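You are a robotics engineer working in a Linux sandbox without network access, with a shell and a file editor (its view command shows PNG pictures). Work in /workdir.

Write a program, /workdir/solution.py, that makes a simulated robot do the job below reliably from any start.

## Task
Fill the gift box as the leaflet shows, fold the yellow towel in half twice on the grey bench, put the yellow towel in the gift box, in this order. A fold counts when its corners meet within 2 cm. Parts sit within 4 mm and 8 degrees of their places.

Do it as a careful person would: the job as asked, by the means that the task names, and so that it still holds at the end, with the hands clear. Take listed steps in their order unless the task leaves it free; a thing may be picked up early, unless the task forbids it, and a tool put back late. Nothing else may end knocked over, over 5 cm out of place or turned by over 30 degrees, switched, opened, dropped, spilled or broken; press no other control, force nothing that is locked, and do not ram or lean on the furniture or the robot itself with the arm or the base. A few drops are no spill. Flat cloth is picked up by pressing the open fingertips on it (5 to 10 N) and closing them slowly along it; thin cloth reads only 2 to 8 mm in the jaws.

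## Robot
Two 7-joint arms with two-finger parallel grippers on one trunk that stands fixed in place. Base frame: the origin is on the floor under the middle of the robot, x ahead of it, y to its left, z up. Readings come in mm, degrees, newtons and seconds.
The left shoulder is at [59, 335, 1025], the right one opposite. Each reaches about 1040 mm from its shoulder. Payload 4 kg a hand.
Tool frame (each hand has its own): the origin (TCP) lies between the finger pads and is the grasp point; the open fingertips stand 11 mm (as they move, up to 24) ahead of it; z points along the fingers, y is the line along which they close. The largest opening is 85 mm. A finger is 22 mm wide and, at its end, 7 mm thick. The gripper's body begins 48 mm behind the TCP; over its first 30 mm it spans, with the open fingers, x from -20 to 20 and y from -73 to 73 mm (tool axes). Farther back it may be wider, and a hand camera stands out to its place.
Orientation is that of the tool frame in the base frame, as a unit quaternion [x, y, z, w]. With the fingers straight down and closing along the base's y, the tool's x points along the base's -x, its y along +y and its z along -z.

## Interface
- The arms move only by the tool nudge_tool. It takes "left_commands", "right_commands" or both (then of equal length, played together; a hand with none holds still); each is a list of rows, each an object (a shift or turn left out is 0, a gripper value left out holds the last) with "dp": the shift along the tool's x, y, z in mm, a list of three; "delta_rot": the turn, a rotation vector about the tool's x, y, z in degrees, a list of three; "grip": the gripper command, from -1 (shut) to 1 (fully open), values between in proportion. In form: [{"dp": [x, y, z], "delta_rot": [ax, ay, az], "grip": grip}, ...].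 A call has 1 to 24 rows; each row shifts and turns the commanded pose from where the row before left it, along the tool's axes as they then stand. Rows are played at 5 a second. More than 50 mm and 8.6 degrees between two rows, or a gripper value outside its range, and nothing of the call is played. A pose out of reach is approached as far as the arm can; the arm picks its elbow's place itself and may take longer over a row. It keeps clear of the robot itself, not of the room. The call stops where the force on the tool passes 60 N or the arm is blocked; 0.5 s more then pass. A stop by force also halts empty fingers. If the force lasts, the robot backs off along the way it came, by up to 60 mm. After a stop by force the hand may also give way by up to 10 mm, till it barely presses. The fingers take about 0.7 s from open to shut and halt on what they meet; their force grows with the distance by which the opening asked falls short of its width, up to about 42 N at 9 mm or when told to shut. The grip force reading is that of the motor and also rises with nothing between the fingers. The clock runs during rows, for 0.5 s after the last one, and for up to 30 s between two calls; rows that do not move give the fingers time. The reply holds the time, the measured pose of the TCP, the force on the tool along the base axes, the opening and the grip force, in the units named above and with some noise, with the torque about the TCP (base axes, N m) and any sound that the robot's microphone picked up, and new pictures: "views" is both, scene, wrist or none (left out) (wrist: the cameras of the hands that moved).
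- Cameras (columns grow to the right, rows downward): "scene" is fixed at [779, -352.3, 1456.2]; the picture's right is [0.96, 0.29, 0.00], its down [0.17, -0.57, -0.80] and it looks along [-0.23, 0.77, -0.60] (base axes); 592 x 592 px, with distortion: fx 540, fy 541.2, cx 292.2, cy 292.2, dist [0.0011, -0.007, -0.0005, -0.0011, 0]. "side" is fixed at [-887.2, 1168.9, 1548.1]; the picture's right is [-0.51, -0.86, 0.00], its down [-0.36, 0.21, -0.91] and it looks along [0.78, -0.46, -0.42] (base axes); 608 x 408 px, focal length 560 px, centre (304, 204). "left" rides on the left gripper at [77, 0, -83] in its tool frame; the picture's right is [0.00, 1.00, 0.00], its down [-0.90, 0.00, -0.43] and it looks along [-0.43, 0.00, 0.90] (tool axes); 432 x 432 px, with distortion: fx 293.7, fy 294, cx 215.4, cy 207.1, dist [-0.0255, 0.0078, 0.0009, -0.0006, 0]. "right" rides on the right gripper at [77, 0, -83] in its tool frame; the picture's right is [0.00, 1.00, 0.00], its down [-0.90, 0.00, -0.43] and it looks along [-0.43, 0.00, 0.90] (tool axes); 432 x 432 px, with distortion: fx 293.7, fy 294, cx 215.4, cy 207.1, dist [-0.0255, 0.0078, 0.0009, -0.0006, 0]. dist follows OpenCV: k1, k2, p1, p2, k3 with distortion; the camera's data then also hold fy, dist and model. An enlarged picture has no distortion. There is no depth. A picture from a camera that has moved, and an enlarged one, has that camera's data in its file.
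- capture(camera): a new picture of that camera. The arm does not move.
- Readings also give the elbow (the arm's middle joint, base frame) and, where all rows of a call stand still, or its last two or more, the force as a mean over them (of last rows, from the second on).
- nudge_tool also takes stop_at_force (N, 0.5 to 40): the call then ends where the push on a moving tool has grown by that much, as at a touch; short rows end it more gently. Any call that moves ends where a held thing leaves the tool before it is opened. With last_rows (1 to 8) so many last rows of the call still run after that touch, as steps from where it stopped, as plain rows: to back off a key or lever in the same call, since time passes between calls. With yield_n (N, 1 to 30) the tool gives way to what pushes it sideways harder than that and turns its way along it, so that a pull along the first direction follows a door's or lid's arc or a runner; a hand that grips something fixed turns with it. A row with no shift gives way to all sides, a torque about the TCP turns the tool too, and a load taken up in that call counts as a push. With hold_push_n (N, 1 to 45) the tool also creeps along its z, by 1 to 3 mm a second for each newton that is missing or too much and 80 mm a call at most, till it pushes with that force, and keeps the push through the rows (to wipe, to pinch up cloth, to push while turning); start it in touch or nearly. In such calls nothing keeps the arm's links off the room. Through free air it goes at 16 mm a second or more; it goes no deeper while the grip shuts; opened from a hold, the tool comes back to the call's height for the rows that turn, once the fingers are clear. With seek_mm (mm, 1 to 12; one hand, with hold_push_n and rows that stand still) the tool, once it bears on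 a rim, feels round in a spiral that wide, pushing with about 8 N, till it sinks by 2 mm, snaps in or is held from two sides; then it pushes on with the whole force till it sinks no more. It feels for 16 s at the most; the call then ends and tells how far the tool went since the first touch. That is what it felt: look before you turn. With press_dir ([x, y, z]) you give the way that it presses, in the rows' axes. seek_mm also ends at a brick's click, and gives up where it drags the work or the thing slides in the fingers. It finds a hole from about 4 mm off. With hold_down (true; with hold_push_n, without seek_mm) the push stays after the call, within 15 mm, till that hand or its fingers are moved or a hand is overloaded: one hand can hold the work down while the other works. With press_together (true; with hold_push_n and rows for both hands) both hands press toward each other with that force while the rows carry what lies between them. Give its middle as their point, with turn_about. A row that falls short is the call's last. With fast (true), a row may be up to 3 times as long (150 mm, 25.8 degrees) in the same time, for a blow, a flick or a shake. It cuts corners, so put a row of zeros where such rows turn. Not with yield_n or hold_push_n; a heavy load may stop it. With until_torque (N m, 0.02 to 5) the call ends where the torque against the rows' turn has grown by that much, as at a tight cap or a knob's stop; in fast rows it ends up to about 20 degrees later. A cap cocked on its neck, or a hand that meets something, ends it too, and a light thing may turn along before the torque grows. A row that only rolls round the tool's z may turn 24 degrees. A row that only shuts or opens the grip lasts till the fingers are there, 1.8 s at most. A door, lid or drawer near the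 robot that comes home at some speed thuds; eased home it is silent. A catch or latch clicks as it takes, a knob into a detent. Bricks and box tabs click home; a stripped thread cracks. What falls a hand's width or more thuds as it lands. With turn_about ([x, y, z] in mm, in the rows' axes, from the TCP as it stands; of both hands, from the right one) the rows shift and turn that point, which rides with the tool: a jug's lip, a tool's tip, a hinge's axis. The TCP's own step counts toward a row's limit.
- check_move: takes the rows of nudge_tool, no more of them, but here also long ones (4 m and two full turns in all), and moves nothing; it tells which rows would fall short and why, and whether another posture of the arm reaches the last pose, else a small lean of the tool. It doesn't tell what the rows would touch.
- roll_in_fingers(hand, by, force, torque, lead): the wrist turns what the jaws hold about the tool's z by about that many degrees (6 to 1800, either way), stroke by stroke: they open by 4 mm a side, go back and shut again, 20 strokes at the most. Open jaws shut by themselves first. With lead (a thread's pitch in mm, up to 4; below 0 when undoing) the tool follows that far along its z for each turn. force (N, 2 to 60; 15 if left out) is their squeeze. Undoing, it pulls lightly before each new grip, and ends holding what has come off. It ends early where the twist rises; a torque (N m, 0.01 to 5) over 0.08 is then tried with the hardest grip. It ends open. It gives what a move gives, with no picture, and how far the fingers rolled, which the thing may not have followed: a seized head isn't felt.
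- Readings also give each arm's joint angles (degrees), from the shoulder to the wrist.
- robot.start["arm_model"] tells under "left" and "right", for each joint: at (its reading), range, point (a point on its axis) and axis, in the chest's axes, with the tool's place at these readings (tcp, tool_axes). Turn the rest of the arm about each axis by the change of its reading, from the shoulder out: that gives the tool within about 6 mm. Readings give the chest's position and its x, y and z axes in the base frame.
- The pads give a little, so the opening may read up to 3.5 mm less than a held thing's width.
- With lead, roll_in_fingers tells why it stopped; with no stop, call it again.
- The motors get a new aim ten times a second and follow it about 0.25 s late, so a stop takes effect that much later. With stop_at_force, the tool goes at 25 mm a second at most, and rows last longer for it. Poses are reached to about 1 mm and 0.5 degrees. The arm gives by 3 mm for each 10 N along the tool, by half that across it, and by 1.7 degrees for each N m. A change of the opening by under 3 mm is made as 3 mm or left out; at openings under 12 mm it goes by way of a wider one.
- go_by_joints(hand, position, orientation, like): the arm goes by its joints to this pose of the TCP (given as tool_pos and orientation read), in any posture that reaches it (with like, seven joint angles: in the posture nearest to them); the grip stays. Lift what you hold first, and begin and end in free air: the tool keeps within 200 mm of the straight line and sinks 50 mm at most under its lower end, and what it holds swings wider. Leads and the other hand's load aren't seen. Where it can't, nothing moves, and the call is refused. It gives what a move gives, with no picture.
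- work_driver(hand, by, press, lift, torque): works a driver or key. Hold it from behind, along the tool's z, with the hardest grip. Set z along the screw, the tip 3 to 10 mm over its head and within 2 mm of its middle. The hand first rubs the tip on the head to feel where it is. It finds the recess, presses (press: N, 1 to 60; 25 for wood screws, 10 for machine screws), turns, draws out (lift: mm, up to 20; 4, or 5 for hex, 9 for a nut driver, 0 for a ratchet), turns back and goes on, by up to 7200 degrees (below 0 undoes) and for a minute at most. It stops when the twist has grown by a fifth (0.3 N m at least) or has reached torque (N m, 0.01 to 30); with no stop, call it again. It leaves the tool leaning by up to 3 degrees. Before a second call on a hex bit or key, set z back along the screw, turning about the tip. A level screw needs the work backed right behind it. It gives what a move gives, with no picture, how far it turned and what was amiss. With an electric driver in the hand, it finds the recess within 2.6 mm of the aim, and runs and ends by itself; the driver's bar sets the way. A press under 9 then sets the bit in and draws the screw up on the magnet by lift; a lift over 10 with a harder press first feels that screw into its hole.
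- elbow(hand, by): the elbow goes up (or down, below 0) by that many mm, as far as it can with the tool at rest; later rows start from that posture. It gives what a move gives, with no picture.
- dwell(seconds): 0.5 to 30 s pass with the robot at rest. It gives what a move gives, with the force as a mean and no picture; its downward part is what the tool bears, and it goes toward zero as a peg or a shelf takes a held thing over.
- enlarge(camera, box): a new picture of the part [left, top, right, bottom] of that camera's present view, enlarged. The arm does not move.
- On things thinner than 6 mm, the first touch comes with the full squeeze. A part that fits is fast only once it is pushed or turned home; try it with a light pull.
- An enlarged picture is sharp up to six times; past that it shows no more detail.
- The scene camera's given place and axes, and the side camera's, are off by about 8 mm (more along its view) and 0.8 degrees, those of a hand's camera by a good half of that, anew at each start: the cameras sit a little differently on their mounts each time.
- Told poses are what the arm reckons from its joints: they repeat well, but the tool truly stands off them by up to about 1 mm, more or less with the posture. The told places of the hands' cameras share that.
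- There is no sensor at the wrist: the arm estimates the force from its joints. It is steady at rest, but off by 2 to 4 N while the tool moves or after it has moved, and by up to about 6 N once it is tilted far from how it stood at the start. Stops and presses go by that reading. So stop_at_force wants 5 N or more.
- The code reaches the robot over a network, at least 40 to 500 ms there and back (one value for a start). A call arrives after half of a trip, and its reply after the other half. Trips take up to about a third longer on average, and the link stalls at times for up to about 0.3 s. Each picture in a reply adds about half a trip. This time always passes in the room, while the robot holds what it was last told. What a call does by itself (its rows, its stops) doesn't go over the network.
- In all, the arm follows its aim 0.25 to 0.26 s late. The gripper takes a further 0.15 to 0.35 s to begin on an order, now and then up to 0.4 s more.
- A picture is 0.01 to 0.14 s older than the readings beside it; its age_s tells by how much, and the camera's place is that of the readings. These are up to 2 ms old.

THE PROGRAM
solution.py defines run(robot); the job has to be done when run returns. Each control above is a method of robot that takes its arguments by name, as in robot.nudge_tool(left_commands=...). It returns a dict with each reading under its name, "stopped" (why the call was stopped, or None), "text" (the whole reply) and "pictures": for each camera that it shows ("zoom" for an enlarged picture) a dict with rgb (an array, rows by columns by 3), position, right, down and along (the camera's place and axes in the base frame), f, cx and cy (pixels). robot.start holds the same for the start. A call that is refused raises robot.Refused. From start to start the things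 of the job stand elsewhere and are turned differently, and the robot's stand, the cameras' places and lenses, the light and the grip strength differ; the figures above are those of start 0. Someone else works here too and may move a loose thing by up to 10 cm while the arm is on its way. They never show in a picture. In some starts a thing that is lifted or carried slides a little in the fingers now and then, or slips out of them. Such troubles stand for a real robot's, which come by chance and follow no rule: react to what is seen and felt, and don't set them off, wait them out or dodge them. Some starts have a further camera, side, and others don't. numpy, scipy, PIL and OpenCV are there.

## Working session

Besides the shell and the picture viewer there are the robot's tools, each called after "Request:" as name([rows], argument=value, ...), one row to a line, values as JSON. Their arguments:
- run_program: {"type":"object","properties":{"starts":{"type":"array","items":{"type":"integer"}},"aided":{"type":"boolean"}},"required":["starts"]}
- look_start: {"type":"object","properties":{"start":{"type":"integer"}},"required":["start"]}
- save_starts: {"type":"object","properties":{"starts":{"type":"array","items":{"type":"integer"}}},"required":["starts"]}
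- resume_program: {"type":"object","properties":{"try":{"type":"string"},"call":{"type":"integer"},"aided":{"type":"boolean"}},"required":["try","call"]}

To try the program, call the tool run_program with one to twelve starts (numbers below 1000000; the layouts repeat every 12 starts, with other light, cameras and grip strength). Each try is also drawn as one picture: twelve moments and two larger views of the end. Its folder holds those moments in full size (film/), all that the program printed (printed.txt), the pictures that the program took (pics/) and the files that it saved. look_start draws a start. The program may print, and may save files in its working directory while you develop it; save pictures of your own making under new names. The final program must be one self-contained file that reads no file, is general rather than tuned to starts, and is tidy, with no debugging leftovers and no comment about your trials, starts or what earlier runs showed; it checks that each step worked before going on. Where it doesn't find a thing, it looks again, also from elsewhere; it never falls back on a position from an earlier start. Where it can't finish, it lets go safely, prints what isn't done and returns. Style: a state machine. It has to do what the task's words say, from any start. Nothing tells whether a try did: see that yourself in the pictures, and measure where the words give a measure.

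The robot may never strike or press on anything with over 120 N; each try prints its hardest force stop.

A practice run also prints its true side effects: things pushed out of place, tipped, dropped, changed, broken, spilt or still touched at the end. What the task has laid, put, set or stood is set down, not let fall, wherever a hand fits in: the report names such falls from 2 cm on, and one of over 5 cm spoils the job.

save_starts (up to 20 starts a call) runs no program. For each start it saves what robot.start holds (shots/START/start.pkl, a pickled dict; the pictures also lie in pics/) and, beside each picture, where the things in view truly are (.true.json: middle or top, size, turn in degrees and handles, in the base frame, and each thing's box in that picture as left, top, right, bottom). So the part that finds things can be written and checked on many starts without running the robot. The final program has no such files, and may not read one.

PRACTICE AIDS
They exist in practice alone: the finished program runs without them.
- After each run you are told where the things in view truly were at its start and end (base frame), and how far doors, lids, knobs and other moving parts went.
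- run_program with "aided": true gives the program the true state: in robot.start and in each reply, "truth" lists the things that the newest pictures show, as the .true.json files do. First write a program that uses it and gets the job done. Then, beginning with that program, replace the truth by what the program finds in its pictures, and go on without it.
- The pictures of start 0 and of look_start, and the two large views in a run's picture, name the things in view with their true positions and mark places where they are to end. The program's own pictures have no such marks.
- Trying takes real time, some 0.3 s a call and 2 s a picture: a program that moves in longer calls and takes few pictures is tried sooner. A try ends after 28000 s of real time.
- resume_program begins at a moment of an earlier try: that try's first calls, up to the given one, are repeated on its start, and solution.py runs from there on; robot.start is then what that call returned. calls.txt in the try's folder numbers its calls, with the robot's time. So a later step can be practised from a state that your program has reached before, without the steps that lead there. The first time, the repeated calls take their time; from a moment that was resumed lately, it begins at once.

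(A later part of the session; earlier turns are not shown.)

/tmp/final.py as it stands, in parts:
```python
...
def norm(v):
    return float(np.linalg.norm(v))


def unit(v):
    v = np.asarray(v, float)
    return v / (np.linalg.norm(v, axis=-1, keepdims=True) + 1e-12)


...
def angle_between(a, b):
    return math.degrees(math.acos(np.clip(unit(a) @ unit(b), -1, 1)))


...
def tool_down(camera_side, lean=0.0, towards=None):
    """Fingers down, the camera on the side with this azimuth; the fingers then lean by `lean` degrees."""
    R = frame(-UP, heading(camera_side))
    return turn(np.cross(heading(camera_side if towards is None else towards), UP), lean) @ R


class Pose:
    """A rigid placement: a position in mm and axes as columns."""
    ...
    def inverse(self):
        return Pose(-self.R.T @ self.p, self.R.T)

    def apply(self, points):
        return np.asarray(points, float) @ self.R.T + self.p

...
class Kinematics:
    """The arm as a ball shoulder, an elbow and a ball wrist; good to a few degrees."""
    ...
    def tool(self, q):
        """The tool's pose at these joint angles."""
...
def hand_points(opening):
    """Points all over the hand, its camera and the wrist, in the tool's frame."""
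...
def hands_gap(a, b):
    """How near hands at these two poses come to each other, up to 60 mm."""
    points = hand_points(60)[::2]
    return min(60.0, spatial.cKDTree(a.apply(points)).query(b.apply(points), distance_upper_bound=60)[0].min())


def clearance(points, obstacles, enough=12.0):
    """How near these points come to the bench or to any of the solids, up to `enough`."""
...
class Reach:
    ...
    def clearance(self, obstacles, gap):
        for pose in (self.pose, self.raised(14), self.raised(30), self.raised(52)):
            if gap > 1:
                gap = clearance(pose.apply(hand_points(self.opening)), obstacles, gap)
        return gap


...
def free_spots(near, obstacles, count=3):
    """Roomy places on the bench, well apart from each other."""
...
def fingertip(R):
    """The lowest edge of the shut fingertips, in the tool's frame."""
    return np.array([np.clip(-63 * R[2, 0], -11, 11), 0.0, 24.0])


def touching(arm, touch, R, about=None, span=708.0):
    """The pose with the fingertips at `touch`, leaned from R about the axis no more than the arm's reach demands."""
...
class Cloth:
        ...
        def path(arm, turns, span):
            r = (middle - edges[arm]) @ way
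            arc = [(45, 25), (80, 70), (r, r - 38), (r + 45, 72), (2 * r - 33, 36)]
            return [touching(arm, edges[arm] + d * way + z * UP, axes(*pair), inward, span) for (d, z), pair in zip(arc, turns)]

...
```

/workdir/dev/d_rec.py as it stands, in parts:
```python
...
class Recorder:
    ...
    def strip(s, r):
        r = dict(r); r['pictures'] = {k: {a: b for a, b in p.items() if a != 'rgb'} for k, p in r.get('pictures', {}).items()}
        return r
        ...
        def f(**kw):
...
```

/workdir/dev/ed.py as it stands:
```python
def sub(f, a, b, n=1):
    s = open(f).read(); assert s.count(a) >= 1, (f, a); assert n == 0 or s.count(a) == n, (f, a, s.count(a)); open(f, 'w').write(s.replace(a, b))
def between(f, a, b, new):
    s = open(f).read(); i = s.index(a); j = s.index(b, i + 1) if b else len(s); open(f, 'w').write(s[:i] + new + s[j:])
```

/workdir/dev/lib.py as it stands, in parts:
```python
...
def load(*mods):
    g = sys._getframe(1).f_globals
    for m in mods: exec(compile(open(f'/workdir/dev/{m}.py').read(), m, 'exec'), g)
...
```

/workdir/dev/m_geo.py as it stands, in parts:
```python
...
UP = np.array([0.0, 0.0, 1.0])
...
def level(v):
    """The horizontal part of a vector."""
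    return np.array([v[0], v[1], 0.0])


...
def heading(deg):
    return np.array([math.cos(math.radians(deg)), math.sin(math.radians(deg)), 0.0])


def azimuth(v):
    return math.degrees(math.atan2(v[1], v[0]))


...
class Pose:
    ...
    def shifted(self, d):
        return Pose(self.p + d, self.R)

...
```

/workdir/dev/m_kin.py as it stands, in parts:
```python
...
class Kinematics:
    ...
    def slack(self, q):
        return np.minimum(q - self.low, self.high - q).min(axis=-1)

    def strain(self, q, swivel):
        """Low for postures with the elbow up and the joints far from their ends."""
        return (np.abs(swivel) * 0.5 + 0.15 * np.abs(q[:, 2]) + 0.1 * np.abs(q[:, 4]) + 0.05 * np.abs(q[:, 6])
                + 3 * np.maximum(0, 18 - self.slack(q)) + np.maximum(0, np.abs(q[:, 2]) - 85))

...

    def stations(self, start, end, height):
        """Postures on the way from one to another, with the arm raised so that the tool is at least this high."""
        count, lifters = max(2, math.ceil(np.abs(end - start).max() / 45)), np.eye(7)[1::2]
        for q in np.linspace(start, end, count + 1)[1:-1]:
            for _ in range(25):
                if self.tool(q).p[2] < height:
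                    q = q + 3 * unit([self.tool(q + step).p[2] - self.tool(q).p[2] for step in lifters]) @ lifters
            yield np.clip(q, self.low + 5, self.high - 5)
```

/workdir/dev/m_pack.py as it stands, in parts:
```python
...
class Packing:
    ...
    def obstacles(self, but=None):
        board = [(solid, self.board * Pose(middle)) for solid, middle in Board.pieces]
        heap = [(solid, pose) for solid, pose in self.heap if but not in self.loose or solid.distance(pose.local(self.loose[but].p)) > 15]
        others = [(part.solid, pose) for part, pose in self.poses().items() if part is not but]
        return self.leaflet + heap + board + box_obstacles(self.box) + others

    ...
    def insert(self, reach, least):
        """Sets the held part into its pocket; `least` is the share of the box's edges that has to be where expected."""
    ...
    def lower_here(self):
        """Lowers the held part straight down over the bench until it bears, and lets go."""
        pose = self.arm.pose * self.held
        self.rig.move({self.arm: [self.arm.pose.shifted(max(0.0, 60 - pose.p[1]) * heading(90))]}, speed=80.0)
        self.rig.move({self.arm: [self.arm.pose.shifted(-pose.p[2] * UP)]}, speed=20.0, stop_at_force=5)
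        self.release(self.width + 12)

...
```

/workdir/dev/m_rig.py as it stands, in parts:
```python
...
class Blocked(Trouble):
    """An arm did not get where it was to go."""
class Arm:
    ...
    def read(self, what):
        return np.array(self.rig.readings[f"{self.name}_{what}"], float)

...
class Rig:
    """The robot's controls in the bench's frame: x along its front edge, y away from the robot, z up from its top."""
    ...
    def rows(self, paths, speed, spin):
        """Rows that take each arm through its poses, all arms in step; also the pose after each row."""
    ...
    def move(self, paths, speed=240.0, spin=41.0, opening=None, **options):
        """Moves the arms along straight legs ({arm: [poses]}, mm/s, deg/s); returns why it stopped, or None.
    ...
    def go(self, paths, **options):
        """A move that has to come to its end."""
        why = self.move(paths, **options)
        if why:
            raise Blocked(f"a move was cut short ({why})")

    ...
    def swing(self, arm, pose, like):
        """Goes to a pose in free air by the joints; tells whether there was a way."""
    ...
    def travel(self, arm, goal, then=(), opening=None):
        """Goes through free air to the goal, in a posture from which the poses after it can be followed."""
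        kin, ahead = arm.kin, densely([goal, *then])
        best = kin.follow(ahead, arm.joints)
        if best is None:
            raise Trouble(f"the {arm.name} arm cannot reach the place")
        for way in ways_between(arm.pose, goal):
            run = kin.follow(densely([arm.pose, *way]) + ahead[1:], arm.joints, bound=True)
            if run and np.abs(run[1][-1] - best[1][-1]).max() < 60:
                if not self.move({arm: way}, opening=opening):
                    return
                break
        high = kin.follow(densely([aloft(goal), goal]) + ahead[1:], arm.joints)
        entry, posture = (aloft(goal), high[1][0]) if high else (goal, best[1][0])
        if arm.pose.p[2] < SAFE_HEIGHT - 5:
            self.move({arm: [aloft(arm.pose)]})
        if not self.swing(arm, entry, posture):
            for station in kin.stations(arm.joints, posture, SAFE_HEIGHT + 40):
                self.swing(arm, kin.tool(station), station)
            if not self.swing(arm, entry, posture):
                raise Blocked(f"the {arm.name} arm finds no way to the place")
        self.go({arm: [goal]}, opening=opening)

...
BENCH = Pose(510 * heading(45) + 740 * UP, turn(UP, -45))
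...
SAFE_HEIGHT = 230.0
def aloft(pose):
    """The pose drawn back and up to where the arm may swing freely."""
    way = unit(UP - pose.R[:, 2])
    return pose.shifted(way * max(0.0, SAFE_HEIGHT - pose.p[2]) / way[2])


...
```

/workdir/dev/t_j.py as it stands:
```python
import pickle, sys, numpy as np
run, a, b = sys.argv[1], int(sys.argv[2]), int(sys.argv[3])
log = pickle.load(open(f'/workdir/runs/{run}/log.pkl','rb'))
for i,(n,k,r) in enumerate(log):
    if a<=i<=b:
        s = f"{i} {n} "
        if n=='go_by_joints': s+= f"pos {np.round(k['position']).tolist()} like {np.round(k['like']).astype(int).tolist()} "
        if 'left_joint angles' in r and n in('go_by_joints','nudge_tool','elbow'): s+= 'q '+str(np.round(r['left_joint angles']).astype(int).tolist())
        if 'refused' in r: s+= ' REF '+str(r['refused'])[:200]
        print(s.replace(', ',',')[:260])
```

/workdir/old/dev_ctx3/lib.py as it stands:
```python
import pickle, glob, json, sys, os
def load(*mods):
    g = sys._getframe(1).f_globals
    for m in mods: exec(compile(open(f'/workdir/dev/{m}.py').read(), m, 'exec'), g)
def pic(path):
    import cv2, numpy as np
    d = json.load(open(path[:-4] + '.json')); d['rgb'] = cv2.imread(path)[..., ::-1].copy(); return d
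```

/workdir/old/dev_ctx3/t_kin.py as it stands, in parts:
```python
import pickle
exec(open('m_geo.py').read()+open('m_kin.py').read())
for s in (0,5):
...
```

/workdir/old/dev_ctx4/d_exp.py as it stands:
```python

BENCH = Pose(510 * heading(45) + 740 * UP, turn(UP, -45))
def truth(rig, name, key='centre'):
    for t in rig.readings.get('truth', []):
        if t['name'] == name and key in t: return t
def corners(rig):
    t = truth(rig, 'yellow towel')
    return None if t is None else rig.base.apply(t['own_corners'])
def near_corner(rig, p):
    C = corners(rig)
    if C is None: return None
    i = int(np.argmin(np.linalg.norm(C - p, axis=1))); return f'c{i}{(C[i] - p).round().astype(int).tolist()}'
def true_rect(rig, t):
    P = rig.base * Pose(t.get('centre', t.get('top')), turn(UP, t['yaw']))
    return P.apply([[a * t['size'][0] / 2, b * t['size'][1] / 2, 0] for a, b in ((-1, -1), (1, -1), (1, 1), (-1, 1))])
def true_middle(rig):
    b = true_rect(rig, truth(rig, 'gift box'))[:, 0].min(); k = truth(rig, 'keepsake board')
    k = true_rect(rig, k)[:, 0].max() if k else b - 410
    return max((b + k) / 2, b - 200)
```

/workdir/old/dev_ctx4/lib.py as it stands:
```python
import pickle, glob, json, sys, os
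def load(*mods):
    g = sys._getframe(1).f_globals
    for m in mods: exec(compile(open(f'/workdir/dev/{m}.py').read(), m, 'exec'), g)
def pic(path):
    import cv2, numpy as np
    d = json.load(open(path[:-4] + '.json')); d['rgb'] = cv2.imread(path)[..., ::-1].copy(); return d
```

```bash
cd /workdir/dev; cat > t_gj.py <<'E'
from lib import *
load('m_geo','m_kin','m_rig')
import numpy as np
base=BENCH.inverse(); rows=[]
for d in sorted(glob.glob('/workdir/runs/0[34]*_*')):
    try: log=pickle.load(open(d+'/log.pkl','rb'))
    except Exception: continue
    st=log[0][2]
    if 'arm_model' not in st: continue
    K={h:Kinematics(st['arm_model'][h], base*Pose(st['chest position'])) for h in('left','right')}
    acc=dict(st)
    for i,(n,k,r) in enumerate(log[1:],1):
        if n=='go_by_joints':
            h=k['hand']; q0=np.array(acc[h+'_joint angles']); q1=np.array(r[h+'_joint angles'])
            P=np.array([K[h].tool(q).p for q in np.linspace(q0,q1,30)]); u=unit(P[-1]-P[0]); t=np.clip((P-P[0])@u,0,norm(P[-1]-P[0]))
            dev=np.linalg.norm(P-P[0]-np.outer(t,u),axis=1).max(); sink=min(P[0,2],P[-1,2])-P[:,2].min()
            rows.append((dev,sink,q0[5]*q1[5]<0,d[-11:],i,h,q0.round().astype(int).tolist(),q1.round().astype(int).tolist(), round(r['clock']-acc['clock'],1)))
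        acc.update(r)
print(len(rows))
for r in sorted(rows,key=lambda r:-r[0])[:8]: print(round(r[0]),round(r[1]),*r[2:])
print()
for r in sorted(rows,key=lambda r:-r[1])[:4]: print(round(r[0]),round(r[1]),*r[2:])
print()
for r in rows:
    if r[2]: print(round(r[0]),round(r[1]),*r[2:])
E
python3 t_gj.py | sed 's/, /,/g'; python3 t_j.py 044_start62 205 250 | grep -v 'dwell\|capture\|enlarge'
```

```text
162
554 72 True /031_start9 83 left [8,63,22,22,136,-82,-120] [-85,63,-10,32,-28,109,-61] 11.9
411 0 True /031_start9 61 left [-80,-6,5,117,-20,60,-111] [-57,40,17,72,156,-97,-25] 31.9
408 0 False 043_start54 457 left [-149,-39,-141,42,-11,84,-50] [25,46,-2,40,19,83,30] 9.2
405 0 False 043_start54 303 left [-149,-39,-140,42,-12,84,-50] [26,46,-1,40,18,82,30] 9.1
402 0 False 043_start54 760 left [-149,-38,-141,42,-11,84,-50] [26,46,0,40,18,82,30] 9.1
397 0 False 036_start29 574 left [-150,-39,-138,40,-14,87,-47] [25,45,0,41,18,84,31] 10.4
394 0 False 036_start29 829 left [-150,-39,-138,41,-14,87,-48] [25,45,-1,41,19,84,31] 11.7
386 0 True /031_start5 62 left [-76,-6,8,117,-19,60,-112] [-70,40,18,71,153,-97,-29] 30.8

128 121 False 032_start20 164 left [-47,21,0,87,0,72,0] [65,65,75,126,16,47,-112] 9.2
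554 72 True /031_start9 83 left [8,63,22,22,136,-82,-120] [-85,63,-10,32,-28,109,-61] 11.9
302 60 True 036_start32 150 left [-1,43,-26,121,-121,-99,6] [-44,13,4,107,-1,60,33] 8.9
256 59 False 043_start58 139 left [-94,72,-34,15,-5,118,-63] [20,38,0,85,16,13,-19] 8.8

386 0 True /031_start5 62 left [-76,-6,8,117,-19,60,-112] [-70,40,18,71,153,-97,-29] 30.8
411 0 True /031_start9 61 left [-80,-6,5,117,-20,60,-111] [-57,40,17,72,156,-97,-25] 31.9
554 72 True /031_start9 83 left [8,63,22,22,136,-82,-120] [-85,63,-10,32,-28,109,-61] 11.9
26 0 True 036_start26 217 left [-34,27,-9,91,35,27,37] [-32,36,-14,91,55,-10,2] 2.8
38 0 True 036_start29 297 left [-101,30,-60,108,43,31,157] [-58,36,-25,88,63,0,127] 3.4
23 0 True 036_start32 138 left [-30,38,-19,83,-31,7,42] [-21,35,-21,94,-63,-29,31] 3.8
302 60 True 036_start32 150 left [-1,43,-26,121,-121,-99,6] [-44,13,4,107,-1,60,33] 8.9
42 0 True 036_start33 145 left [-24,16,20,109,-39,19,-34] [13,28,11,107,-57,-24,-3] 4.0
9 0 True 036_start33 152 left [43,39,2,90,-52,-27,4] [35,39,1,76,-29,11,-18] 3.0
275 2 True /040_start1 26 left [64,58,70,66,148,-57,-142] [25,46,2,45,17,74,-73] 9.9
26 0 True 044_start62 213 left [-21,26,9,92,30,23,40] [-20,35,3,92,47,-16,4] 3.0
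333 0 True 044_start62 249 left [12,14,98,88,155,-81,-139] [-30,12,-1,97,19,73,83] 17.2
23 0 True 044_start68 137 left [-28,37,-13,84,-34,6,44] [-20,35,-19,94,-65,-31,34] 4.2
42 0 True 044_start69 142 left [-5,17,46,107,-43,24,-29] [27,30,31,107,-60,-16,-2] 2.9
229 0 True 044_start69 186 left [-134,14,-87,106,-129,-22,105] [-72,1,-23,88,-1,75,4] 7.3
205 nudge_tool q [-25,39,13,108,12,37,72]
208 nudge_tool q [-24,42,14,109,11,33,72]
209 nudge_tool q [-24,42,14,109,11,33,72]
210 nudge_tool q [-24,30,13,104,11,49,75]
211 nudge_tool q [-23,22,13,96,11,65,76]
212 go_by_joints pos [608.0,703.0,1029.0] like [-21,26,8,92,30,24,39] q [-21,26,9,92,30,23,40]
213 go_by_joints pos [789.0,564.0,1047.0] like [-19,35,4,92,49,-17,3] q [-20,35,3,92,47,-16,4]
214 go_by_joints pos [781.0,311.0,970.0] like [-18,48,0,96,67,-56,-34] q [-18,48,-1,95,68,-56,-34]
215 nudge_tool q [-14,59,-2,88,62,-54,-29]
219 nudge_tool q [-15,66,-3,85,60,-56,-24]
222 nudge_tool q [-15,67,-3,85,60,-56,-24]
223 nudge_tool q [-14,70,-2,84,57,-58,-21]
224 nudge_tool q [-14,70,-2,84,58,-57,-22]
225 nudge_tool q [-15,59,-3,88,61,-54,-28]
228 nudge_tool q [-8,24,58,116,154,-53,-150]
232 nudge_tool q [-14,31,51,121,144,-44,-142]
235 nudge_tool q [-19,36,45,123,137,-38,-136]
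236 nudge_tool q [-19,36,45,123,137,-38,-136]
237 nudge_tool q [-6,26,62,116,152,-54,-148]
238 nudge_tool q [6,25,79,110,153,-67,-147]
239 go_by_joints pos [654.0,682.0,1098.0] like [9,32,59,91,115,-28,-110] q [10,31,61,92,116,-28,-110]
240 nudge_tool q [10,31,61,92,116,-28,-110]
241 nudge_tool q [1,33,44,101,87,-17,-79]
242 nudge_tool q [4,46,52,106,54,-28,-54]
243 nudge_tool q [5,53,54,107,46,-33,-51]
244 nudge_tool q [5,53,54,107,46,-33,-51]
245 nudge_tool q [4,39,47,104,66,-19,-62]
246 nudge_tool q [12,14,98,88,155,-81,-139]
249 go_by_joints pos [346.0,596.0,1043.0] like [-29,11,0,97,19,73,83] q [-30,12,-1,97,19,73,83]
250 nudge_tool q [-30,11,-1,97,19,72,83]
```

```bash
cd /workdir/dev; cat d_exp.py | head -40; cat > x60.py <<'E'
def run(robot):
    rig = Rig(robot, BENCH); arm = rig.left; kin = arm.kin
    def tr(q):
        q = np.array(q, float); q0 = arm.joints
        P = np.array([kin.tool(x).p for x in np.linspace(q0, q, 20)]); u = unit(P[-1]-P[0]); t = np.clip((P-P[0])@u, 0, norm(P[-1]-P[0]))
        ok = rig.swing(arm, kin.tool(q), q)
        print(ok, I(q), 'p', I(P[-1]), 'dev', round(np.linalg.norm(P-P[0]-np.outer(t,u),axis=1).max()), 'sink', round(min(P[0,2],P[-1,2])-P[:,2].min()), '->', I(arm.joints), round(robot.clock, 1))
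        return ok
    print(I(arm.joints))
    rig.move({arm: [aloft(arm.pose)]})
    goal = [-14, 45, 0, 70, 0, 70, -120]
    tr([-60, 35, -45, 85, -131, -103, 156])
    tr([-45, 10, 0, 85, -131, -103, 156])
    tr([-45, 10, 0, 85, -100, -65, 100])
    tr([-45, 10, 0, 85, -70, -25, 50])
    tr([-45, 10, 0, 85, -50, 0, 20])
    tr([-45, 10, 0, 85, -40, 25, 0])
    tr([-45, 10, 0, 85, -20, 55, -50])
    tr(goal)
    tr([-53, 55, -53, 70, -79, -26, 38])
    tr([-43, 53, -39, 70, -63, -26, 38])
    tr([-43, 53, -39, 70, -63, 0, 0])
    tr([-33, 53, -26, 70, -46, 25, -40])
E
./mx x60.py
```

```text
def truth(rig, name, key='centre'):
    for t in rig.readings.get('truth', []):
        if t['name'] == name and key in t: return t
def corners(rig):
    t = truth(rig, 'yellow towel')
    return None if t is None or 'own_corners' not in t else rig.base.apply(t['own_corners'])
def near_corner(rig, p):
    C = corners(rig)
    if C is None: return None
    i = int(np.argmin(np.linalg.norm(C - p, axis=1))); return f'c{i}{(C[i] - p).round().astype(int).tolist()}'
def true_rect(rig, t):
    P = rig.base * Pose(t.get('centre', t.get('top')), turn(UP, t['yaw']))
    return P.apply([[a * t['size'][0] / 2, b * t['size'][1] / 2, 0] for a, b in ((-1, -1), (1, -1), (1, 1), (-1, 1))])
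def true_bounds(rig):
    c = true_rect(rig, truth(rig, 'gift box')); e = np.vstack([np.linspace(c[i], c[i - 1], 60) for i in range(4)]); b = e[e[:, 1] < 270, 0].min(); k = truth(rig, 'keepsake board')
    k = true_rect(rig, k)[:, 0].max() if k else b - 410
    return k, b
def true_error(rig, part, pose):
    for t in rig.readings.get('truth', []):
        if t['name'].startswith(part.colour) and 'centre' in t:
            return f"err{(pose.p - rig.base.apply(t['centre'])).round(1).tolist()} tilt {angle_between(pose.R[:, 2], UP):.1f}/{t['tilt']}".replace(', ', ',')
def cs(rig):
    C = corners(rig)
    return '' if C is None else str(np.round(C).astype(int).tolist()).replace(' ', '')
def gaps(rig, folds):
    C = corners(rig)
    if C is None: return ''
    pairs = ((0, 1), (3, 2)) + (((0, 3), (1, 2), (0, 2), (1, 3)) if folds == 2 else ())
    return f"worst {max(norm((C[i] - C[j])[:2]) for i, j in pairs):.0f} {cs(rig)}"
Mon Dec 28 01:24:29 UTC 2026
```

Request:
resume_program(try="044_start68", call=157)

```text
start 68: the program ran to its end; ended at 238 s after 2 calls; force stops 0; side effects: none; picture: runs/045_start68/film.png
truly, at the start (base frame, mm): gift box middle [751.0, 259.0, 758.0], turned -46.0 degrees; orange souvenir cup middle [234.0, 788.0, 780.0], turned 53.0 degrees; green sticker roll middle [223.0, 612.0, 767.0], turned -132.0 degrees; purple pin box middle [62.0, 738.0, 755.0], turned 28.0 degrees; pink bead box middle [412.0, 775.0, 750.0], turned -128.0 degrees; red face paint stick middle [292.0, 803.0, 784.0], turned -46.0 degrees; blue face paint stick middle [151.0, 659.0, 784.0], turned -165.0 degrees; black face paint stick middle [273.0, 844.0, 784.0], turned 166.0 degrees; teal face paint stick middle [165.0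, 761.0, 784.0], turned 3.0 degrees; yellow towel middle [505.0, 584.0, 770.0], its own corners [[443.0, 493.0, 743.0], [511.0, 575.0, 742.0], [542.0, 687.0, 759.0], [481.0, 528.0, 803.0]], 17% lying open; grey bench top [841.0, 431.0, 740.0], turned -45.0 degrees; gift box top [785.0, 223.0, 744.0], turned -46.0 degrees; keepsake board middle [232.0, 744.0, 751.0], turned -45.0 degrees
truly, at the end (base frame, mm): gift box middle [751.0, 259.0, 758.0], turned -46.0 degrees; orange souvenir cup middle [598.0, 274.0, 785.0], turned -23.0 degrees; green sticker roll middle [647.0, 321.0, 777.0], turned -117.0 degrees; purple pin box middle [62.0, 738.0, 755.0], turned 28.0 degrees; pink bead box middle [198.0, 729.0, 759.0], turned -11.0 degrees; red face paint stick middle [292.0, 803.0, 784.0], turned -46.0 degrees; blue face paint stick middle [151.0, 659.0, 784.0], turned -165.0 degrees; black face paint stick middle [273.0, 844.0, 784.0], turned 166.0 degrees; teal face paint stick middle [165.0, 761.0, 784.0], turned 3.0 degrees; yellow towel middle [505.0, 584.0, 770.0], its own corners [[443.0, 493.0, 743.0], [511.0, 575.0, 742.0], [542.0, 687.0, 759.0], [481.0, 528.0, 803.0]], 17% lying open; grey bench top [841.0, 431.0, 740.0], turned -45.0 degrees; gift box top [785.0, 223.0, 744.0], turned -46.0 degrees; keepsake board middle [232.0, 744.0, 751.0], turned -45.0 degrees
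truly, parts that move: teal mailer left inner wall turns from 90 (shut) to 0 (open) degrees: 0 at the start, 0 to 0 on the way, 0 at the end
[-84,61,-87,100,-126,-96,152]
and): the held thing left the tool; the commanded pose is now the measured one)
```

```bash
cd /workdir/dev; cut -c1-330 ../runs/045_start68/log.txt | head -20; sed -n '/^\[15[5-9] /p' ../runs/044_start68/log.txt | cut -c1-200
```

```text
[1 234.4]   . nudge  l[320.3, 597.9, 970.7] w19.6 F[-1.0, -1.8, 0.5] J[-83, 55, -90, 92, -131, -103, 156]   (2s)
[2 237.7]   . go_by  l[292.7, 684.5, 1027.1] w14.8 F[1.5, -1.5, -0.3] J[-59, 36, -44, 84, -131, -103, 156] stopped (left hand): the held thing left the tool; the commanded pose is now the measured one  (7s)
[2 237.7]   ! ['heard: thud']
[2 237.7] Traceback (most recent call last):
  File "solution.py", line 2296, in run
    try: _run(rec)
         ~~~~^^^^^
  File "solution.py", line 2246, in run
    tr([-60, 35, -45, 85, -131, -103, 156])
    ~~^^^^^^^^^^^^^^^^^^^^^^^^^^^^^^^^^^^^^
  File "solution.py", line 2240, in tr
    ok = rig.swing(arm, kin.tool(q), q)
  File "solution.py", line 375, in swing
    raise Blocked(f"the {arm.name} arm was stopped on its way ({why})")
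<run_path>.Blocked: the left arm was stopped on its way (stopped (left hand): the held thing left the tool; the commanded pose is now the measured one)

[2 237.7] real 8.8
[155 229.3]   . nudge {'stop_at_force': 7} l[310.8, 595.5, 793.5] w41.6 F[-0.1, -1.1, -0.2] J[-82, 70, -78, 106, -115, -86, 147]   (4s)
[156 231.3]   . nudge  l[310.9, 595.5, 793.8] w20.0 F[-0.6, -0.7, -0.2] J[-82, 70, -78, 106, -115, -86, 147]   (3s)
[156 231.3] GRIP 20.0 for 20.0 17.5 [0.1, -0.9, -0.2] [-0.1, 0.2, 0.2]
[157 233.2]   . nudge  l[311.0, 595.4, 898.7] w20.0 F[-1.0, -0.6, -1.5] J[-84, 61, -87, 101, -125, -96, 152]   (4s)
[157 233.2] STATE put_in
[158 234.3]   . nudge  l[319.7, 598.3, 970.5] w20.0 F[-0.6, -0.7, 1.0] J[-83, 56, -91, 92, -131, -103, 156]   (2s)
[158 234.3] REFUSED go_by_joints it found no way there; nothing moved
[159 237.3]   . go_by  l[522.6, 715.9, 1011.8] w19.6 F[-1.3, -0.1, -0.8] J[-72, 49, -78, 80, -111, -77, 116]   (6s)
```

```bash
cd /workdir/dev; python3 - <<'E'
from ed import *
sub('x60.py', "        ok = rig.swing(arm, kin.tool(q), q)\n", "        try: ok = rig.swing(arm, kin.tool(q), q)\n        except Blocked: print('slip'); ok = rig.swing(arm, kin.tool(q), q)\n")
E
./mx x60.py
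```

```text
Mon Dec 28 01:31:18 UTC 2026
```

Request:
resume_program(try="044_start68", call=157)

```text
start 68: the program ran to its end; ended at 270 s after 13 calls; force stops 0; side effects: fan beads is still touched; picture: runs/046_start68/film.png
truly, at the start (base frame, mm): gift box middle [751.0, 259.0, 758.0], turned -46.0 degrees; orange souvenir cup middle [234.0, 788.0, 780.0], turned 53.0 degrees; green sticker roll middle [223.0, 612.0, 767.0], turned -132.0 degrees; purple pin box middle [62.0, 738.0, 755.0], turned 28.0 degrees; pink bead box middle [412.0, 775.0, 750.0], turned -128.0 degrees; red face paint stick middle [292.0, 803.0, 784.0], turned -46.0 degrees; blue face paint stick middle [151.0, 659.0, 784.0], turned -165.0 degrees; black face paint stick middle [273.0, 844.0, 784.0], turned 166.0 degrees; teal face paint stick middle [165.0, 761.0, 784.0], turned 3.0 degrees; yellow towel middle [505.0, 584.0, 770.0], its own corners [[443.0, 493.0, 743.0], [511.0, 575.0, 742.0], [542.0, 687.0, 759.0], [481.0, 528.0, 803.0]], 17% lying open; grey bench top [841.0, 431.0, 740.0], turned -45.0 degrees; gift box top [785.0, 223.0, 744.0], turned -46.0 degrees; keepsake board middle [232.0, 744.0, 751.0], turned -45.0 degrees
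truly, at the end (base frame, mm): gift box middle [751.0, 259.0, 758.0], turned -46.0 degrees; orange souvenir cup middle [598.0, 274.0, 785.0], turned -23.0 degrees; green sticker roll middle [647.0, 321.0, 777.0], turned -117.0 degrees; purple pin box middle [62.0, 738.0, 755.0], turned 28.0 degrees; pink bead box middle [872.0, 433.0, 943.0], turned 99.0 degrees; red face paint stick middle [292.0, 803.0, 784.0], turned -46.0 degrees; blue face paint stick middle [151.0, 659.0, 784.0], turned -165.0 degrees; black face paint stick middle [273.0, 844.0, 784.0], turned 166.0 degrees; teal face paint stick middle [165.0, 761.0, 784.0], turned 3.0 degrees; yellow towel middle [505.0, 584.0, 770.0], its own corners [[443.0, 493.0, 743.0], [511.0, 575.0, 742.0], [542.0, 687.0, 759.0], [481.0, 528.0, 803.0]], 17% lying open; grey bench top [841.0, 431.0, 740.0], turned -45.0 degrees; gift box top [785.0, 223.0, 744.0], turned -46.0 degrees; leaflet middle [772.0, 668.0, 873.0], turned -46.0 degrees; red t-shirt middle [1092.0, 327.0, 772.0], its own corners (two of the hem, then the upper outer ends) [[1039.0, 268.0, 741.0], [1084.0, 325.0, 741.0], [1196.0, 292.0, 741.0], [998.0, 343.0, 741.0]], the middle of its top edge [1167.0, 370.0, 745.0], 20% lying open
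[-84,61,-87,100,-126,-96,152]
True [-60,35,-45,85,-131,-103,156] p [-278,181,287] dev 18 sink 2 -> [-59,36,-44,84,-130,-103,156] 237.4
True [-45,10,0,85,-131,-103,156] p [-418,65,481] dev 22 sink 0 -> [-44,10,1,85,-131,-103,156] 240.3
True [-45,10,0,85,-100,-65,100] p [-467,278,612] dev 27 sink 0 -> [-42,10,4,85,-101,-64,100] 243.9
True [-45,10,0,85,-70,-25,50] p [-314,435,692] dev 30 sink 0 -> [-43,10,3,85,-70,-24,49] 247.7
True [-45,10,0,85,-50,0,20] p [-191,460,645] dev 13 sink 0 -> [-45,10,0,85,-58,0,28] 250.0
True [-45,10,0,85,-40,25,0] p [-107,423,548] dev 13 sink 0 -> [-45,10,1,85,-41,26,1] 252.2
True [-45,10,0,85,-20,55,-50] p [-104,308,419] dev 16 sink 0 -> [-42,10,4,85,-21,55,-49] 255.6
True [-14,45,0,70,0,70,-120] p [95,242,141] dev 26 sink 0 -> [-14,45,0,70,0,70,-120] 260.0
False [-53,55,-53,70,-79,-26,38] p [55,589,299] dev 208 sink 5 -> [-14,45,0,70,0,70,-120] 260.0
False [-43,53,-39,70,-63,-26,38] p [82,597,302] dev 183 sink 4 -> [-14,45,0,70,0,70,-120] 260.0
True [-43,53,-39,70,-63,0,0] p [205,533,303] dev 134 sink 5 -> [-43,54,-40,69,-56,-1,-6] 267.3
True [-33,53,-26,70,-46,25,-40] p [296,403,219] dev 13 sink 0 -> [-32,54,-24,69,-48,26,-38] 270.2
```

```bash
cd /workdir/dev; python3 - <<'E'
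from ed import *
sub('m_kin.py', """                + 3 * np.maximum(0, 18 - self.slack(q)) + np.maximum(0, np.abs(q[:, 2]) - 85))""",
"""                + 3 * np.maximum(0, 18 - self.slack(q)) + np.maximum(0, np.abs(q[:, 2]) - 85) + 0.7 * (q[:, 5] < 0) * np.abs(q[:, 4]))""")
sub('m_kin.py', '"""Low for postures with the elbow up and the joints far from their ends."""', '"""Low for postures with the elbow up, the wrist bent the usual way and the joints far from their ends."""')
s=open('m_kin.py').read()
i=s.index('    def stations(')
s=s[:i]+'''    def stations(self, start, end, height):
        """Postures on a way round from one to another: the arm rises, turns its wrist up there, and comes down again."""
        bearing = azimuth(self.facing.T @ (self.tool(start).p + self.tool(end).p - 2 * self.shoulder))
        raised, lifters = [self.sign[0] * bearing, 10.0, 0.0, 85.0], np.eye(7)[1::2]
        posts = np.array([start, [*raised, *start[4:]], [*raised, *end[4:]], end])
        for a, b in zip(posts, posts[1:]):
            for q in np.linspace(a, b, math.ceil(np.abs(b - a).max() / 50) + 1)[1:]:
                for _ in range(25):
                    if self.tool(q).p[2] < height:
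                        q = q + 3 * unit([self.tool(q + step).p[2] - self.tool(q).p[2] for step in lifters]) @ lifters
                yield np.clip(q, self.low + 5, self.high - 5)
'''
open('m_kin.py','w').write(s)
sub('m_rig.py', """        if not self.swing(arm, entry, posture):
            for station in kin.stations(arm.joints, posture, SAFE_HEIGHT + 40):
                self.swing(arm, kin.tool(station), station)
            if not self.swing(arm, entry, posture):
                raise Blocked(f"the {arm.name} arm finds no way to the place")
""", """        detour = kin.stations(arm.joints, posture, SAFE_HEIGHT + 40)
        while not self.swing(arm, entry, posture):
            if not any(self.swing(arm, kin.tool(station), station) for station in detour):
                raise Blocked(f"the {arm.name} arm finds no way to the place")
""")
sub('m_pack.py', '''        """Lowers the held part straight down over the bench until it bears, and lets go."""
        pose = self.arm.pose * self.held
        self.rig.move({self.arm: [self.arm.pose.shifted(max(0.0, 60 - pose.p[1]) * heading(90))]}, speed=80.0)
        self.rig.move({self.arm: [self.arm.pose.shifted(-pose.p[2] * UP)]}, speed=20.0, stop_at_force=5)
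''', '''        """Lowers the held part just as it is held, over a free spot, until it bears, and lets go."""
        place = (self.arm.pose * self.held).p
        self.rig.move({self.arm: [self.arm.pose.shifted(level(next(free_spots(place, self.obstacles())) - place))]}, speed=80.0)
        self.rig.move({self.arm: [self.arm.pose.shifted(-place[2] * UP)]}, speed=20.0, stop_at_force=5)
''')
E
cat t_hh3.py; grep -n "def tool_down" -A8 m_geo.py; python3 - <<'E'
import sys; sys.path.insert(0,'/workdir/dev')
from lib import *
load('m_geo','m_kin','m_rig')
s=pickle.load(open('/workdir/shots/0/start.pkl','rb')); base=BENCH.inverse()
for h in ('left','right'):
    k=Kinematics(s['arm_model'][h], base*Pose(s['chest position'])); print(k.sign)
    for a,b in (([-84,61,-87,100,-126,-96,152],[-14,45,0,70,0,70,-120]),([-149,-39,-141,42,-11,84,-50],[25,46,-2,40,19,83,30])):
        if h=='right': a=np.array(a)*[-1,1,-1,1,-1,1,-1]; b=np.array(b)*[-1,1,-1,1,-1,1,-1]
        for q in k.stations(np.array(a,float),np.array(b,float),270): print(q.round().astype(int).tolist(), k.tool(q).p.round().tolist())
        print()
E
```

```text
from lib import *
import re
load('m_geo','m_kin','m_rig','d_exp','m_col','m_out','m_box','m_part','m_hand','m_plan','m_pack','m_cloth')
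base=BENCH.inverse()
class A: pass
def along(a,b,c,d): return min(hands_gap(a.towards(b,t),c.towards(d,t)) for t in np.linspace(0,1,12))
for a in '043_start58:402 043_start58:561 043_start55:315 043_start59:356 043_start51:373 041_start39:110 041_start43:147 041_start42:83 041_start47:165'.split():
    run,c=a.split(':'); c=int(c)
    log=pickle.load(open(f'/workdir/runs/{run}/log.pkl','rb')); acc={}
    for n,k,r in log[:c-8 if c==561 else c-1]: acc.update(r)
    arms={}
    for h in('left','right'):
        x=A(); x.name=h; x.kin=Kinematics(log[0][2]['arm_model'][h],base*Pose(log[0][2]['chest position'])); x.pose=base*Pose(acc[h+'_tool_pos'],Rotation.from_quat(acc[h+'_orientation']).as_matrix()); x.q=acc[h+'_joint angles']; arms[h]=x
    L,R=arms['left'],arms['right']; held=R.pose.apply(fingertip(R.pose.R)); tip=level(L.pose.apply(fingertip(L.pose.R))) if c!=561 else np.array([130,117.,0])
    lane=held[0]-160
    Rp=touching(R,held,tool_down(95,45,90),ALONG,712); S=Pose([lane-40,95,325],tool_down(90,18))
    for side,lean in ((145,-15),(145,-28),(175,-28),(180,-40)):
        Rl=tool_down(side,lean); P=touching(L,tip,Rl,Rl[:,1],712)
        g=min(hands_gap(P.shifted(z*UP),Rp) for z in (0,40,80))
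        if g>26: break
    W=P.shifted(170*UP-70*ALONG); P2=P.shifted([8,8,0]); U=P2.shifted(60*UP-35*ALONG); R2=Rp.shifted(60*UP*(Rp.p[2]<150))
    E=touching(L,np.array([lane-50,110,300.]),tool_down(50,0,90),ALONG); F=touching(R,np.array([lane+140,110,300.]),tool_down(130,40,90),ALONG,712)
    print(a,side,lean,'gap',round(g),'survey',round(hands_gap(S,Rp)),'ways',[round(x) for x in (along(S,W,Rp,Rp),along(W,P.shifted(75*UP),Rp,Rp),along(P2,U,Rp,R2),along(U,E,R2,F))],'span',round(L.kin.span(W)),L.kin.follow([W,P]) is not None)
73:def tool_down(camera_side, lean=0.0, towards=None):
74-    """Fingers down, the camera on the side with this azimuth; the fingers then lean by `lean` degrees."""
75-    R = frame(-UP, heading(camera_side))
76-    return turn(np.cross(heading(camera_side if towards is None else towards), UP), lean) @ R
77-
78-
79-class Pose:
80-    """A rigid placement: a position in mm and axes as columns."""
81-
[-1.  1.  1.  1.  1.  1.  1.]
[-55, 33, -44, 92, -126, -97, 152] [-263.0, 195.0, 281.0]
[-27, 10, 0, 85, -126, -96, 152] [-322.0, 165.0, 494.0]
[-27, 10, 0, 85, -105, -68, 107] [-300.0, 321.0, 588.0]
[-27, 10, 0, 85, -84, -41, 61] [-187.0, 419.0, 672.0]
[-27, 10, 0, 85, -63, -13, 16] [-34.0, 440.0, 677.0]
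[-27, 10, 0, 85, -42, 15, -29] [71.0, 395.0, 588.0]
[-27, 10, 0, 85, -21, 42, -75] [67.0, 310.0, 458.0]
[-27, 10, 0, 85, 0, 70, -120] [-45.0, 209.0, 373.0]
[-14, 34, 0, 65, 0, 70, -120] [122.0, 287.0, 280.0]

[-108, -27, -106, 53, -11, 84, -50] [302.0, -5.0, 552.0]
[-68, -14, -70, 64, -11, 84, -50] [209.0, -52.0, 604.0]
[-27, -2, -35, 74, -11, 84, -50] [175.0, -41.0, 521.0]
[14, 10, 0, 85, -11, 84, -50] [175.0, -80.0, 368.0]
[14, 10, 0, 85, 4, 84, -10] [135.0, -11.0, 363.0]
[14, 10, 0, 85, 19, 83, 30] [97.0, 58.0, 379.0]
[25, 46, -2, 40, 19, 83, 30] [416.0, 76.0, 310.0]

[ 1.  1. -1.  1. -1.  1. -1.]
[55, 33, 44, 92, 126, -97, -152] [204.0, -272.0, 281.0]
[27, 10, 0, 85, 126, -96, -152] [145.0, -302.0, 494.0]
[27, 10, 0, 85, 105, -68, -107] [166.0, -145.0, 588.0]
[27, 10, 0, 85, 84, -41, -61] [280.0, -47.0, 672.0]
[27, 10, 0, 85, 63, -13, -16] [432.0, -27.0, 677.0]
[27, 10, 0, 85, 42, 15, 29] [538.0, -72.0, 588.0]
[27, 10, 0, 85, 21, 42, 75] [534.0, -157.0, 458.0]
[27, 10, 0, 85, 0, 70, 120] [422.0, -258.0, 373.0]
[14, 34, 0, 65, 0, 70, 120] [589.0, -180.0, 280.0]

[108, -27, 106, 53, 11, 84, 50] [768.0, -472.0, 552.0]
[68, -14, 70, 64, 11, 84, 50] [676.0, -519.0, 604.0]
[27, -2, 35, 74, 11, 84, 50] [641.0, -508.0, 521.0]
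[-14, 10, 0, 85, 11, 84, 50] [641.0, -547.0, 368.0]
[-14, 10, 0, 85, -4, 84, 10] [602.0, -477.0, 363.0]
[-14, 10, 0, 85, -19, 83, -30] [564.0, -408.0, 379.0]
[-25, 46, 2, 40, -19, 83, -30] [883.0, -390.0, 310.0]
```

```bash
cd /workdir/dev; ./lg 044 'TIPS\|TAUT\|STATE lay\|STATE spread\|PINCH' 150 | sed -n '/start60/,/start62/p' | head -60
```

```text
== runs/044_start60
[318 518.7] TIPS (-23,332 f0.8 d452 c2[2,-8,12]) (46,342 f0.9 d438 c2[-67,-19,12]) (72,120 f5.9 d242 c0[-31,-9,0])
[322 529.7] PINCH left w 3.4 [-4,307,12] lean 0.6 c2[-6,-1,10] 60
[330 542.8] TIPS (-88,64 f1.3 d310 c0[57,-21,-1]) (-28,42 f0 d254 c0[-3,1,-1])
[334 554.3] PINCH right w 7.2 [-36,63,0] lean 21.8 c0[7,-10,16] 60
[334 554.3] STATE spread
[338 566.5] TAUT 311.6 421.7 stopped 2.7 6.8 [[128,45,452],[-247,51,316],[-301,58,451],[61,73,298]]
[345 580.7] TIPS (-158,178 f0.5 d329 c1[0,1,-1])
[351 590.4] TIPS (-158,179 f0.4 d421 c1[0,1,-1]) (157,186 f1.4 d280 c3[-20,19,-1]) (199,280 f2.6 d366 c3[-62,-75,-1]) (-212,253 f4.4 d505 c2[4,36,19])
[355 601.6] PINCH left w 3.4 [-151,193,3] lean 0.3 c1[-6,-12,14] 60
[363 615.4] TIPS (20,-2 f0.2 d207 c3[-1,1,0]) (63,26 f2.4 d191 c3[-43,-27,0])
[367 624.8] PINCH right w 3.4 [33,19,2] lean 11.7 c3[-2,-13,3] 60
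[367 624.8] STATE spread
[370 635.2] TAUT 351.8 454 None 3.4 3.4 [[43,61,301],[-332,52,453],[-190,79,228],[128,49,435]]
[376 650.4] TIPS (-142,60 f0.3 d345 c2[-1,1,-1]) (91,117 f0.4 d146 c0[-3,3,1])
[382 660.4] TIPS (-142,62 f0.4 d353 c2[-1,0,-1]) (88,115 f0.4 d232 c0[-2,1,0]) (221,275 f1.9 d363 c3[-7,0,0]) (-216,291 f7.5 d530 c1[83,-11,28]) (-204
[386 676.2] PINCH left w 4.2 [-137,78,3] lean 0.2 c2[-4,-15,17] 60
[392 687.4] TIPS (-48,21 f0.9 d263 c0[97,19,-1]) (51,39 f7.7 d202 c0[-2,0,-1])
[396 697.4] PINCH right w 4.9 [-24,41,4] lean 17.6 c0[71,-4,-1] 60
[396 697.4] STATE spread
[400 712.9] TAUT 256.6 451.1 None 4.2 4.2 [[158,36,359],[-214,16,245],[-331,51,455],[26,68,334]]
[406 727.3] TIPS (-178,104 f0 d361 c1[1,1,-1])
[412 737.2] TIPS (-178,104 f0.1 d400 c1[1,0,-1]) (181,195 f4.5 d288 c0[-4,1,6]) (192,215 f5.7 d307 c0[-16,-19,6])
[416 748.9] PINCH left w 3.4 [-169,119,3] lean 0.4 c1[-6,-9,14] 60
[424 762] TIPS (9,16 f0.2 d219 c3[0,1,-1])
[428 771.5] PINCH right w 4.6 [25,38,2] lean 14.5 c3[0,-13,4] 60
[428 771.5] STATE spread
[432 783.5] TAUT 335.3 455.2 None 3.4 4.6 [[49,57,315],[-329,54,454],[-190,59,226],[133,46,439]]
[438 797.6] TIPS (-148,63 f0.2 d350 c2[0,0,0]) (96,134 f0.7 d132 c0[-3,2,2])
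[448 817.2] PINCH left w 7.6 [-41,220,6] lean 0.5 c1[-80,41,25] 60
[452 826.1] TIPS (-57,32 f0.5 d274 c2[-2,1,-1]) (29,19 f0.2 d207 c3[-1,1,-1])
[454 828.1] TIPS (40,130 f0.2 d262 c3[-2,2,0])
[456 829.9] TIPS 
[464 846.9] TIPS (-13,22 f0.1 d238 c2[0,2,-1]) (-100,189 f1.3 d385 c1[32,18,0]) (-93,62 f1.7 d314 c2[80,-38,-1]) (69,148 f3.8 d264 c3[-2,-3,0])
[468 858.7] PINCH left w 4.2 [-17,39,3] lean 0.3 c2[6,-17,13] 60
[476 872.4] TIPS (25,79 f3 d238 c3[-2,0,7])
[480 885.2] PINCH right w 4.9 [21,98,-0] lean 24.6 c3[3,-14,8] 60
[480 885.2] STATE spread
[484 896.9] TAUT 283.8 373.5 stopped 4.2 4.6 [[139,49,226],[-260,121,214],[-260,51,453],[127,46,446]]
[491 910.2] TIPS (188,115 f1.3 d181 c0[-4,2,3])
[497 920.1] TIPS (188,114 f1.1 d222 c0[-4,2,3]) (199,206 f3.2 d300 c0[-15,-89,3])
[501 932.1] PINCH left w 4.2 [180,185,3] lean 0.4 c0[5,-60,17] 60
[507 944.4] TIPS (17,14 f1 d212 c2[-3,2,-1])
[511 955.9] PINCH right w 6.1 [8,31,0] lean 14.5 c2[6,-16,7] 60
[511 955.9] STATE spread
== runs/044_start62
```

```bash
cd /workdir/dev; cat > t_hh4.py <<'E'
from lib import *
import re
load('m_geo','m_kin','m_rig','d_exp','m_col','m_out','m_box','m_part','m_hand','m_plan','m_pack','m_cloth')
base=BENCH.inverse()
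class A: pass
for run,c,tip in (('044_start60',376,(91,117)),('044_start60',438,(96,134)),('044_start60',491,(188,115))):
    log=pickle.load(open(f'/workdir/runs/{run}/log.pkl','rb')); acc={}
    for n,k,r in log[:c]: acc.update(r)
    arms={}
    for h in('left','right'):
        x=A(); x.name=h; x.kin=Kinematics(log[0][2]['arm_model'][h],base*Pose(log[0][2]['chest position'])); x.pose=base*Pose(acc[h+'_tool_pos'],Rotation.from_quat(acc[h+'_orientation']).as_matrix()); arms[h]=x
    L,R=arms['left'],arms['right']; held=R.pose.apply(fingertip(R.pose.R)); print('held',held.round(),'z axis',R.pose.R[:,2].round(2))
    tip=np.array([*tip,0.])+[0,16,0]
    for side,lean in ((140,-15),(140,-28),(170,-28),(175,-40),(20,45),(20,58),(0,58),(40,58),(60,45),(90,0)):
        Rl=tool_down(side,lean); P=touching(L,tip,Rl,Rl[:,1],712)
        print(side,lean,[round(min(hands_gap(P.shifted(z*UP),R.pose.shifted(d)) for z in (0,40,80))) for d in ([0,0,0],[30,0,0],[50,0,0],[30,0,40])], 'lean',round(angle_between(P.R[:,2],-UP)), round(clearance(P.shifted(4*UP).apply(hand_points(48)),[],12)), end=' | ')
    print()
E
python3 t_hh4.py
```

```text
held [149. 234.  71.] z axis [ 0.01  0.73 -0.68]
140 -15 [1, 2, 2, 3] lean 15 8 | 140 -28 [1, 2, 10, 2] lean 28 8 | 170 -28 [2, 12, 32, 16] lean 28 8 | 175 -40 [4, 20, 35, 35] lean 40 8 | 20 45 [4, 19, 38, 19] lean 45 8 | 20 58 [12, 33, 52, 52] lean 58 7 | 0 58 [5, 22, 41, 47] lean 58 7 | 40 58 [5, 15, 29, 15] lean 42 8 | 60 45 [3, 8, 23, 8] lean 40 8 | 90 0 [2, 3, 3, 2] lean 0 8 | 
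held [149. 235.  69.] z axis [ 0.01  0.73 -0.68]
140 -15 [0, 1, 2, 2] lean 15 8 | 140 -28 [1, 2, 7, 3] lean 28 8 | 170 -28 [2, 6, 24, 12] lean 28 8 | 175 -40 [2, 10, 28, 29] lean 40 8 | 20 45 [3, 11, 28, 11] lean 45 8 | 20 58 [4, 26, 43, 43] lean 58 7 | 0 58 [1, 16, 35, 39] lean 58 7 | 40 58 [3, 13, 31, 13] lean 47 8 | 60 45 [2, 6, 23, 6] lean 44 8 | 90 0 [1, 2, 2, 1] lean 0 8 | 
held [151. 235. 133.] z axis [ 0.01  0.74 -0.67]
140 -15 [1, 1, 1, 1] lean 15 8 | 140 -28 [1, 1, 2, 1] lean 28 8 | 170 -28 [1, 1, 3, 1] lean 28 8 | 175 -40 [2, 2, 1, 2] lean 40 8 | 20 45 [3, 3, 3, 3] lean 45 8 | 20 58 [2, 2, 8, 4] lean 58 7 | 0 58 [2, 1, 4, 2] lean 58 7 | 40 58 [2, 5, 4, 8] lean 58 7 | 60 45 [3, 2, 3, 3] lean 45 8 | 90 0 [1, 1, 1, 2] lean 0 8 | 
```

```bash
cd /workdir/dev; cat > t_nc.py <<'E'
import glob,re,numpy as np
for d in sorted(glob.glob('/workdir/runs/04[1-4]_*')):
    L=[l for l in open(d+'/log.txt').read().split('\n') if '  . ' not in l]
    out=[]
    for i,l in enumerate(L):
        if 'TAUT' in l and 'TAUT' not in L[i+1]:
            w=float(l.split()[4]); C=np.array(eval(l[l.index('[['):])); top=np.argsort(-C[:,2])[:2]; top=top[np.argsort(-C[top,0])]
            kind={(0,1):'L',(2,3):'L',(0,3):'S',(1,2):'S'}.get(tuple(sorted(top)),'D')+('' if C[top,2].min()>405 else '?')
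            s=f"{kind}{w:.0f}"
            nxt=[x for x in L[i+1:i+4] if x.strip()]
            if 'TIPS' in nxt[0]:
                want={0:3,3:0,1:2,2:1}[top[0]]
                t=[m for m in re.findall(r'\((-?\d+),(-?\d+) f(\S+) d(\d+) c(\d)\[([^\]]*)\]',nxt[0]) if int(m[4])==want and np.linalg.norm(eval(m[5]))<20]
                s+=':'+(f"({t[0][0]},{t[0][1]})" if t else '-')+('+' if 'PINCH' in nxt[1] else 'x')
            out.append(s)
    lane=[l.split()[3] for l in L if 'LANE' in l]
    print(d[-11:],lane[:1],' '.join(out))
E
python3 t_nc.py
```

```text
041_start37 ['75.4'] D459:(101,48)+ S241
041_start39 ['-5.1'] D454:(61,73)x D456:(36,96)+ S238
041_start42 ['26.1'] D453:(15,113)+ S228
041_start43 ['42.8'] D455:-x D454:(144,143)x D454:(81,70)+ S235 L268:(225,133)x D455:(74,86)+
041_start46 ['67.6'] D446:(64,104)+ S238
041_start47 ['15.8'] D400:(42,184)+ S226 D455:-x D457:(16,134)+ S194
042_start47 ['14.2'] 
043_start49 [] 
043_start51 ['-1.8'] D455:-+ L289 D454:(35,57)x S237
043_start54 [] 
043_start55 ['42.7'] D454:(93,74)x S244
043_start58 ['66.9'] D454:-x D?447:(181,179)x D374:(156,101)x S237 S?221:-x D?361:-x D456:(135,101)x S209
043_start59 ['15.6'] D457:(56,91)x S239
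044_start60 ['-10.0'] D422:-x D454:(91,117)x D?451:-x D455:(96,134)x L374:(188,115)x
044_start62 ['-10.0'] D454:(30,111)+ S234 D455:(38,54)+ S240
044_start64 ['-62.4'] D452:(-55,115)+ S239 S?250:-+ D456:(-80,93)+ S250
044_start65 ['20.5'] D456:(75,94)+ S235
044_start68 [] 
044_start69 ['3.2'] D456:(49,76)+ S238 D320:(63,141)+ L257 S?403:-x D451:(81,90)+
```

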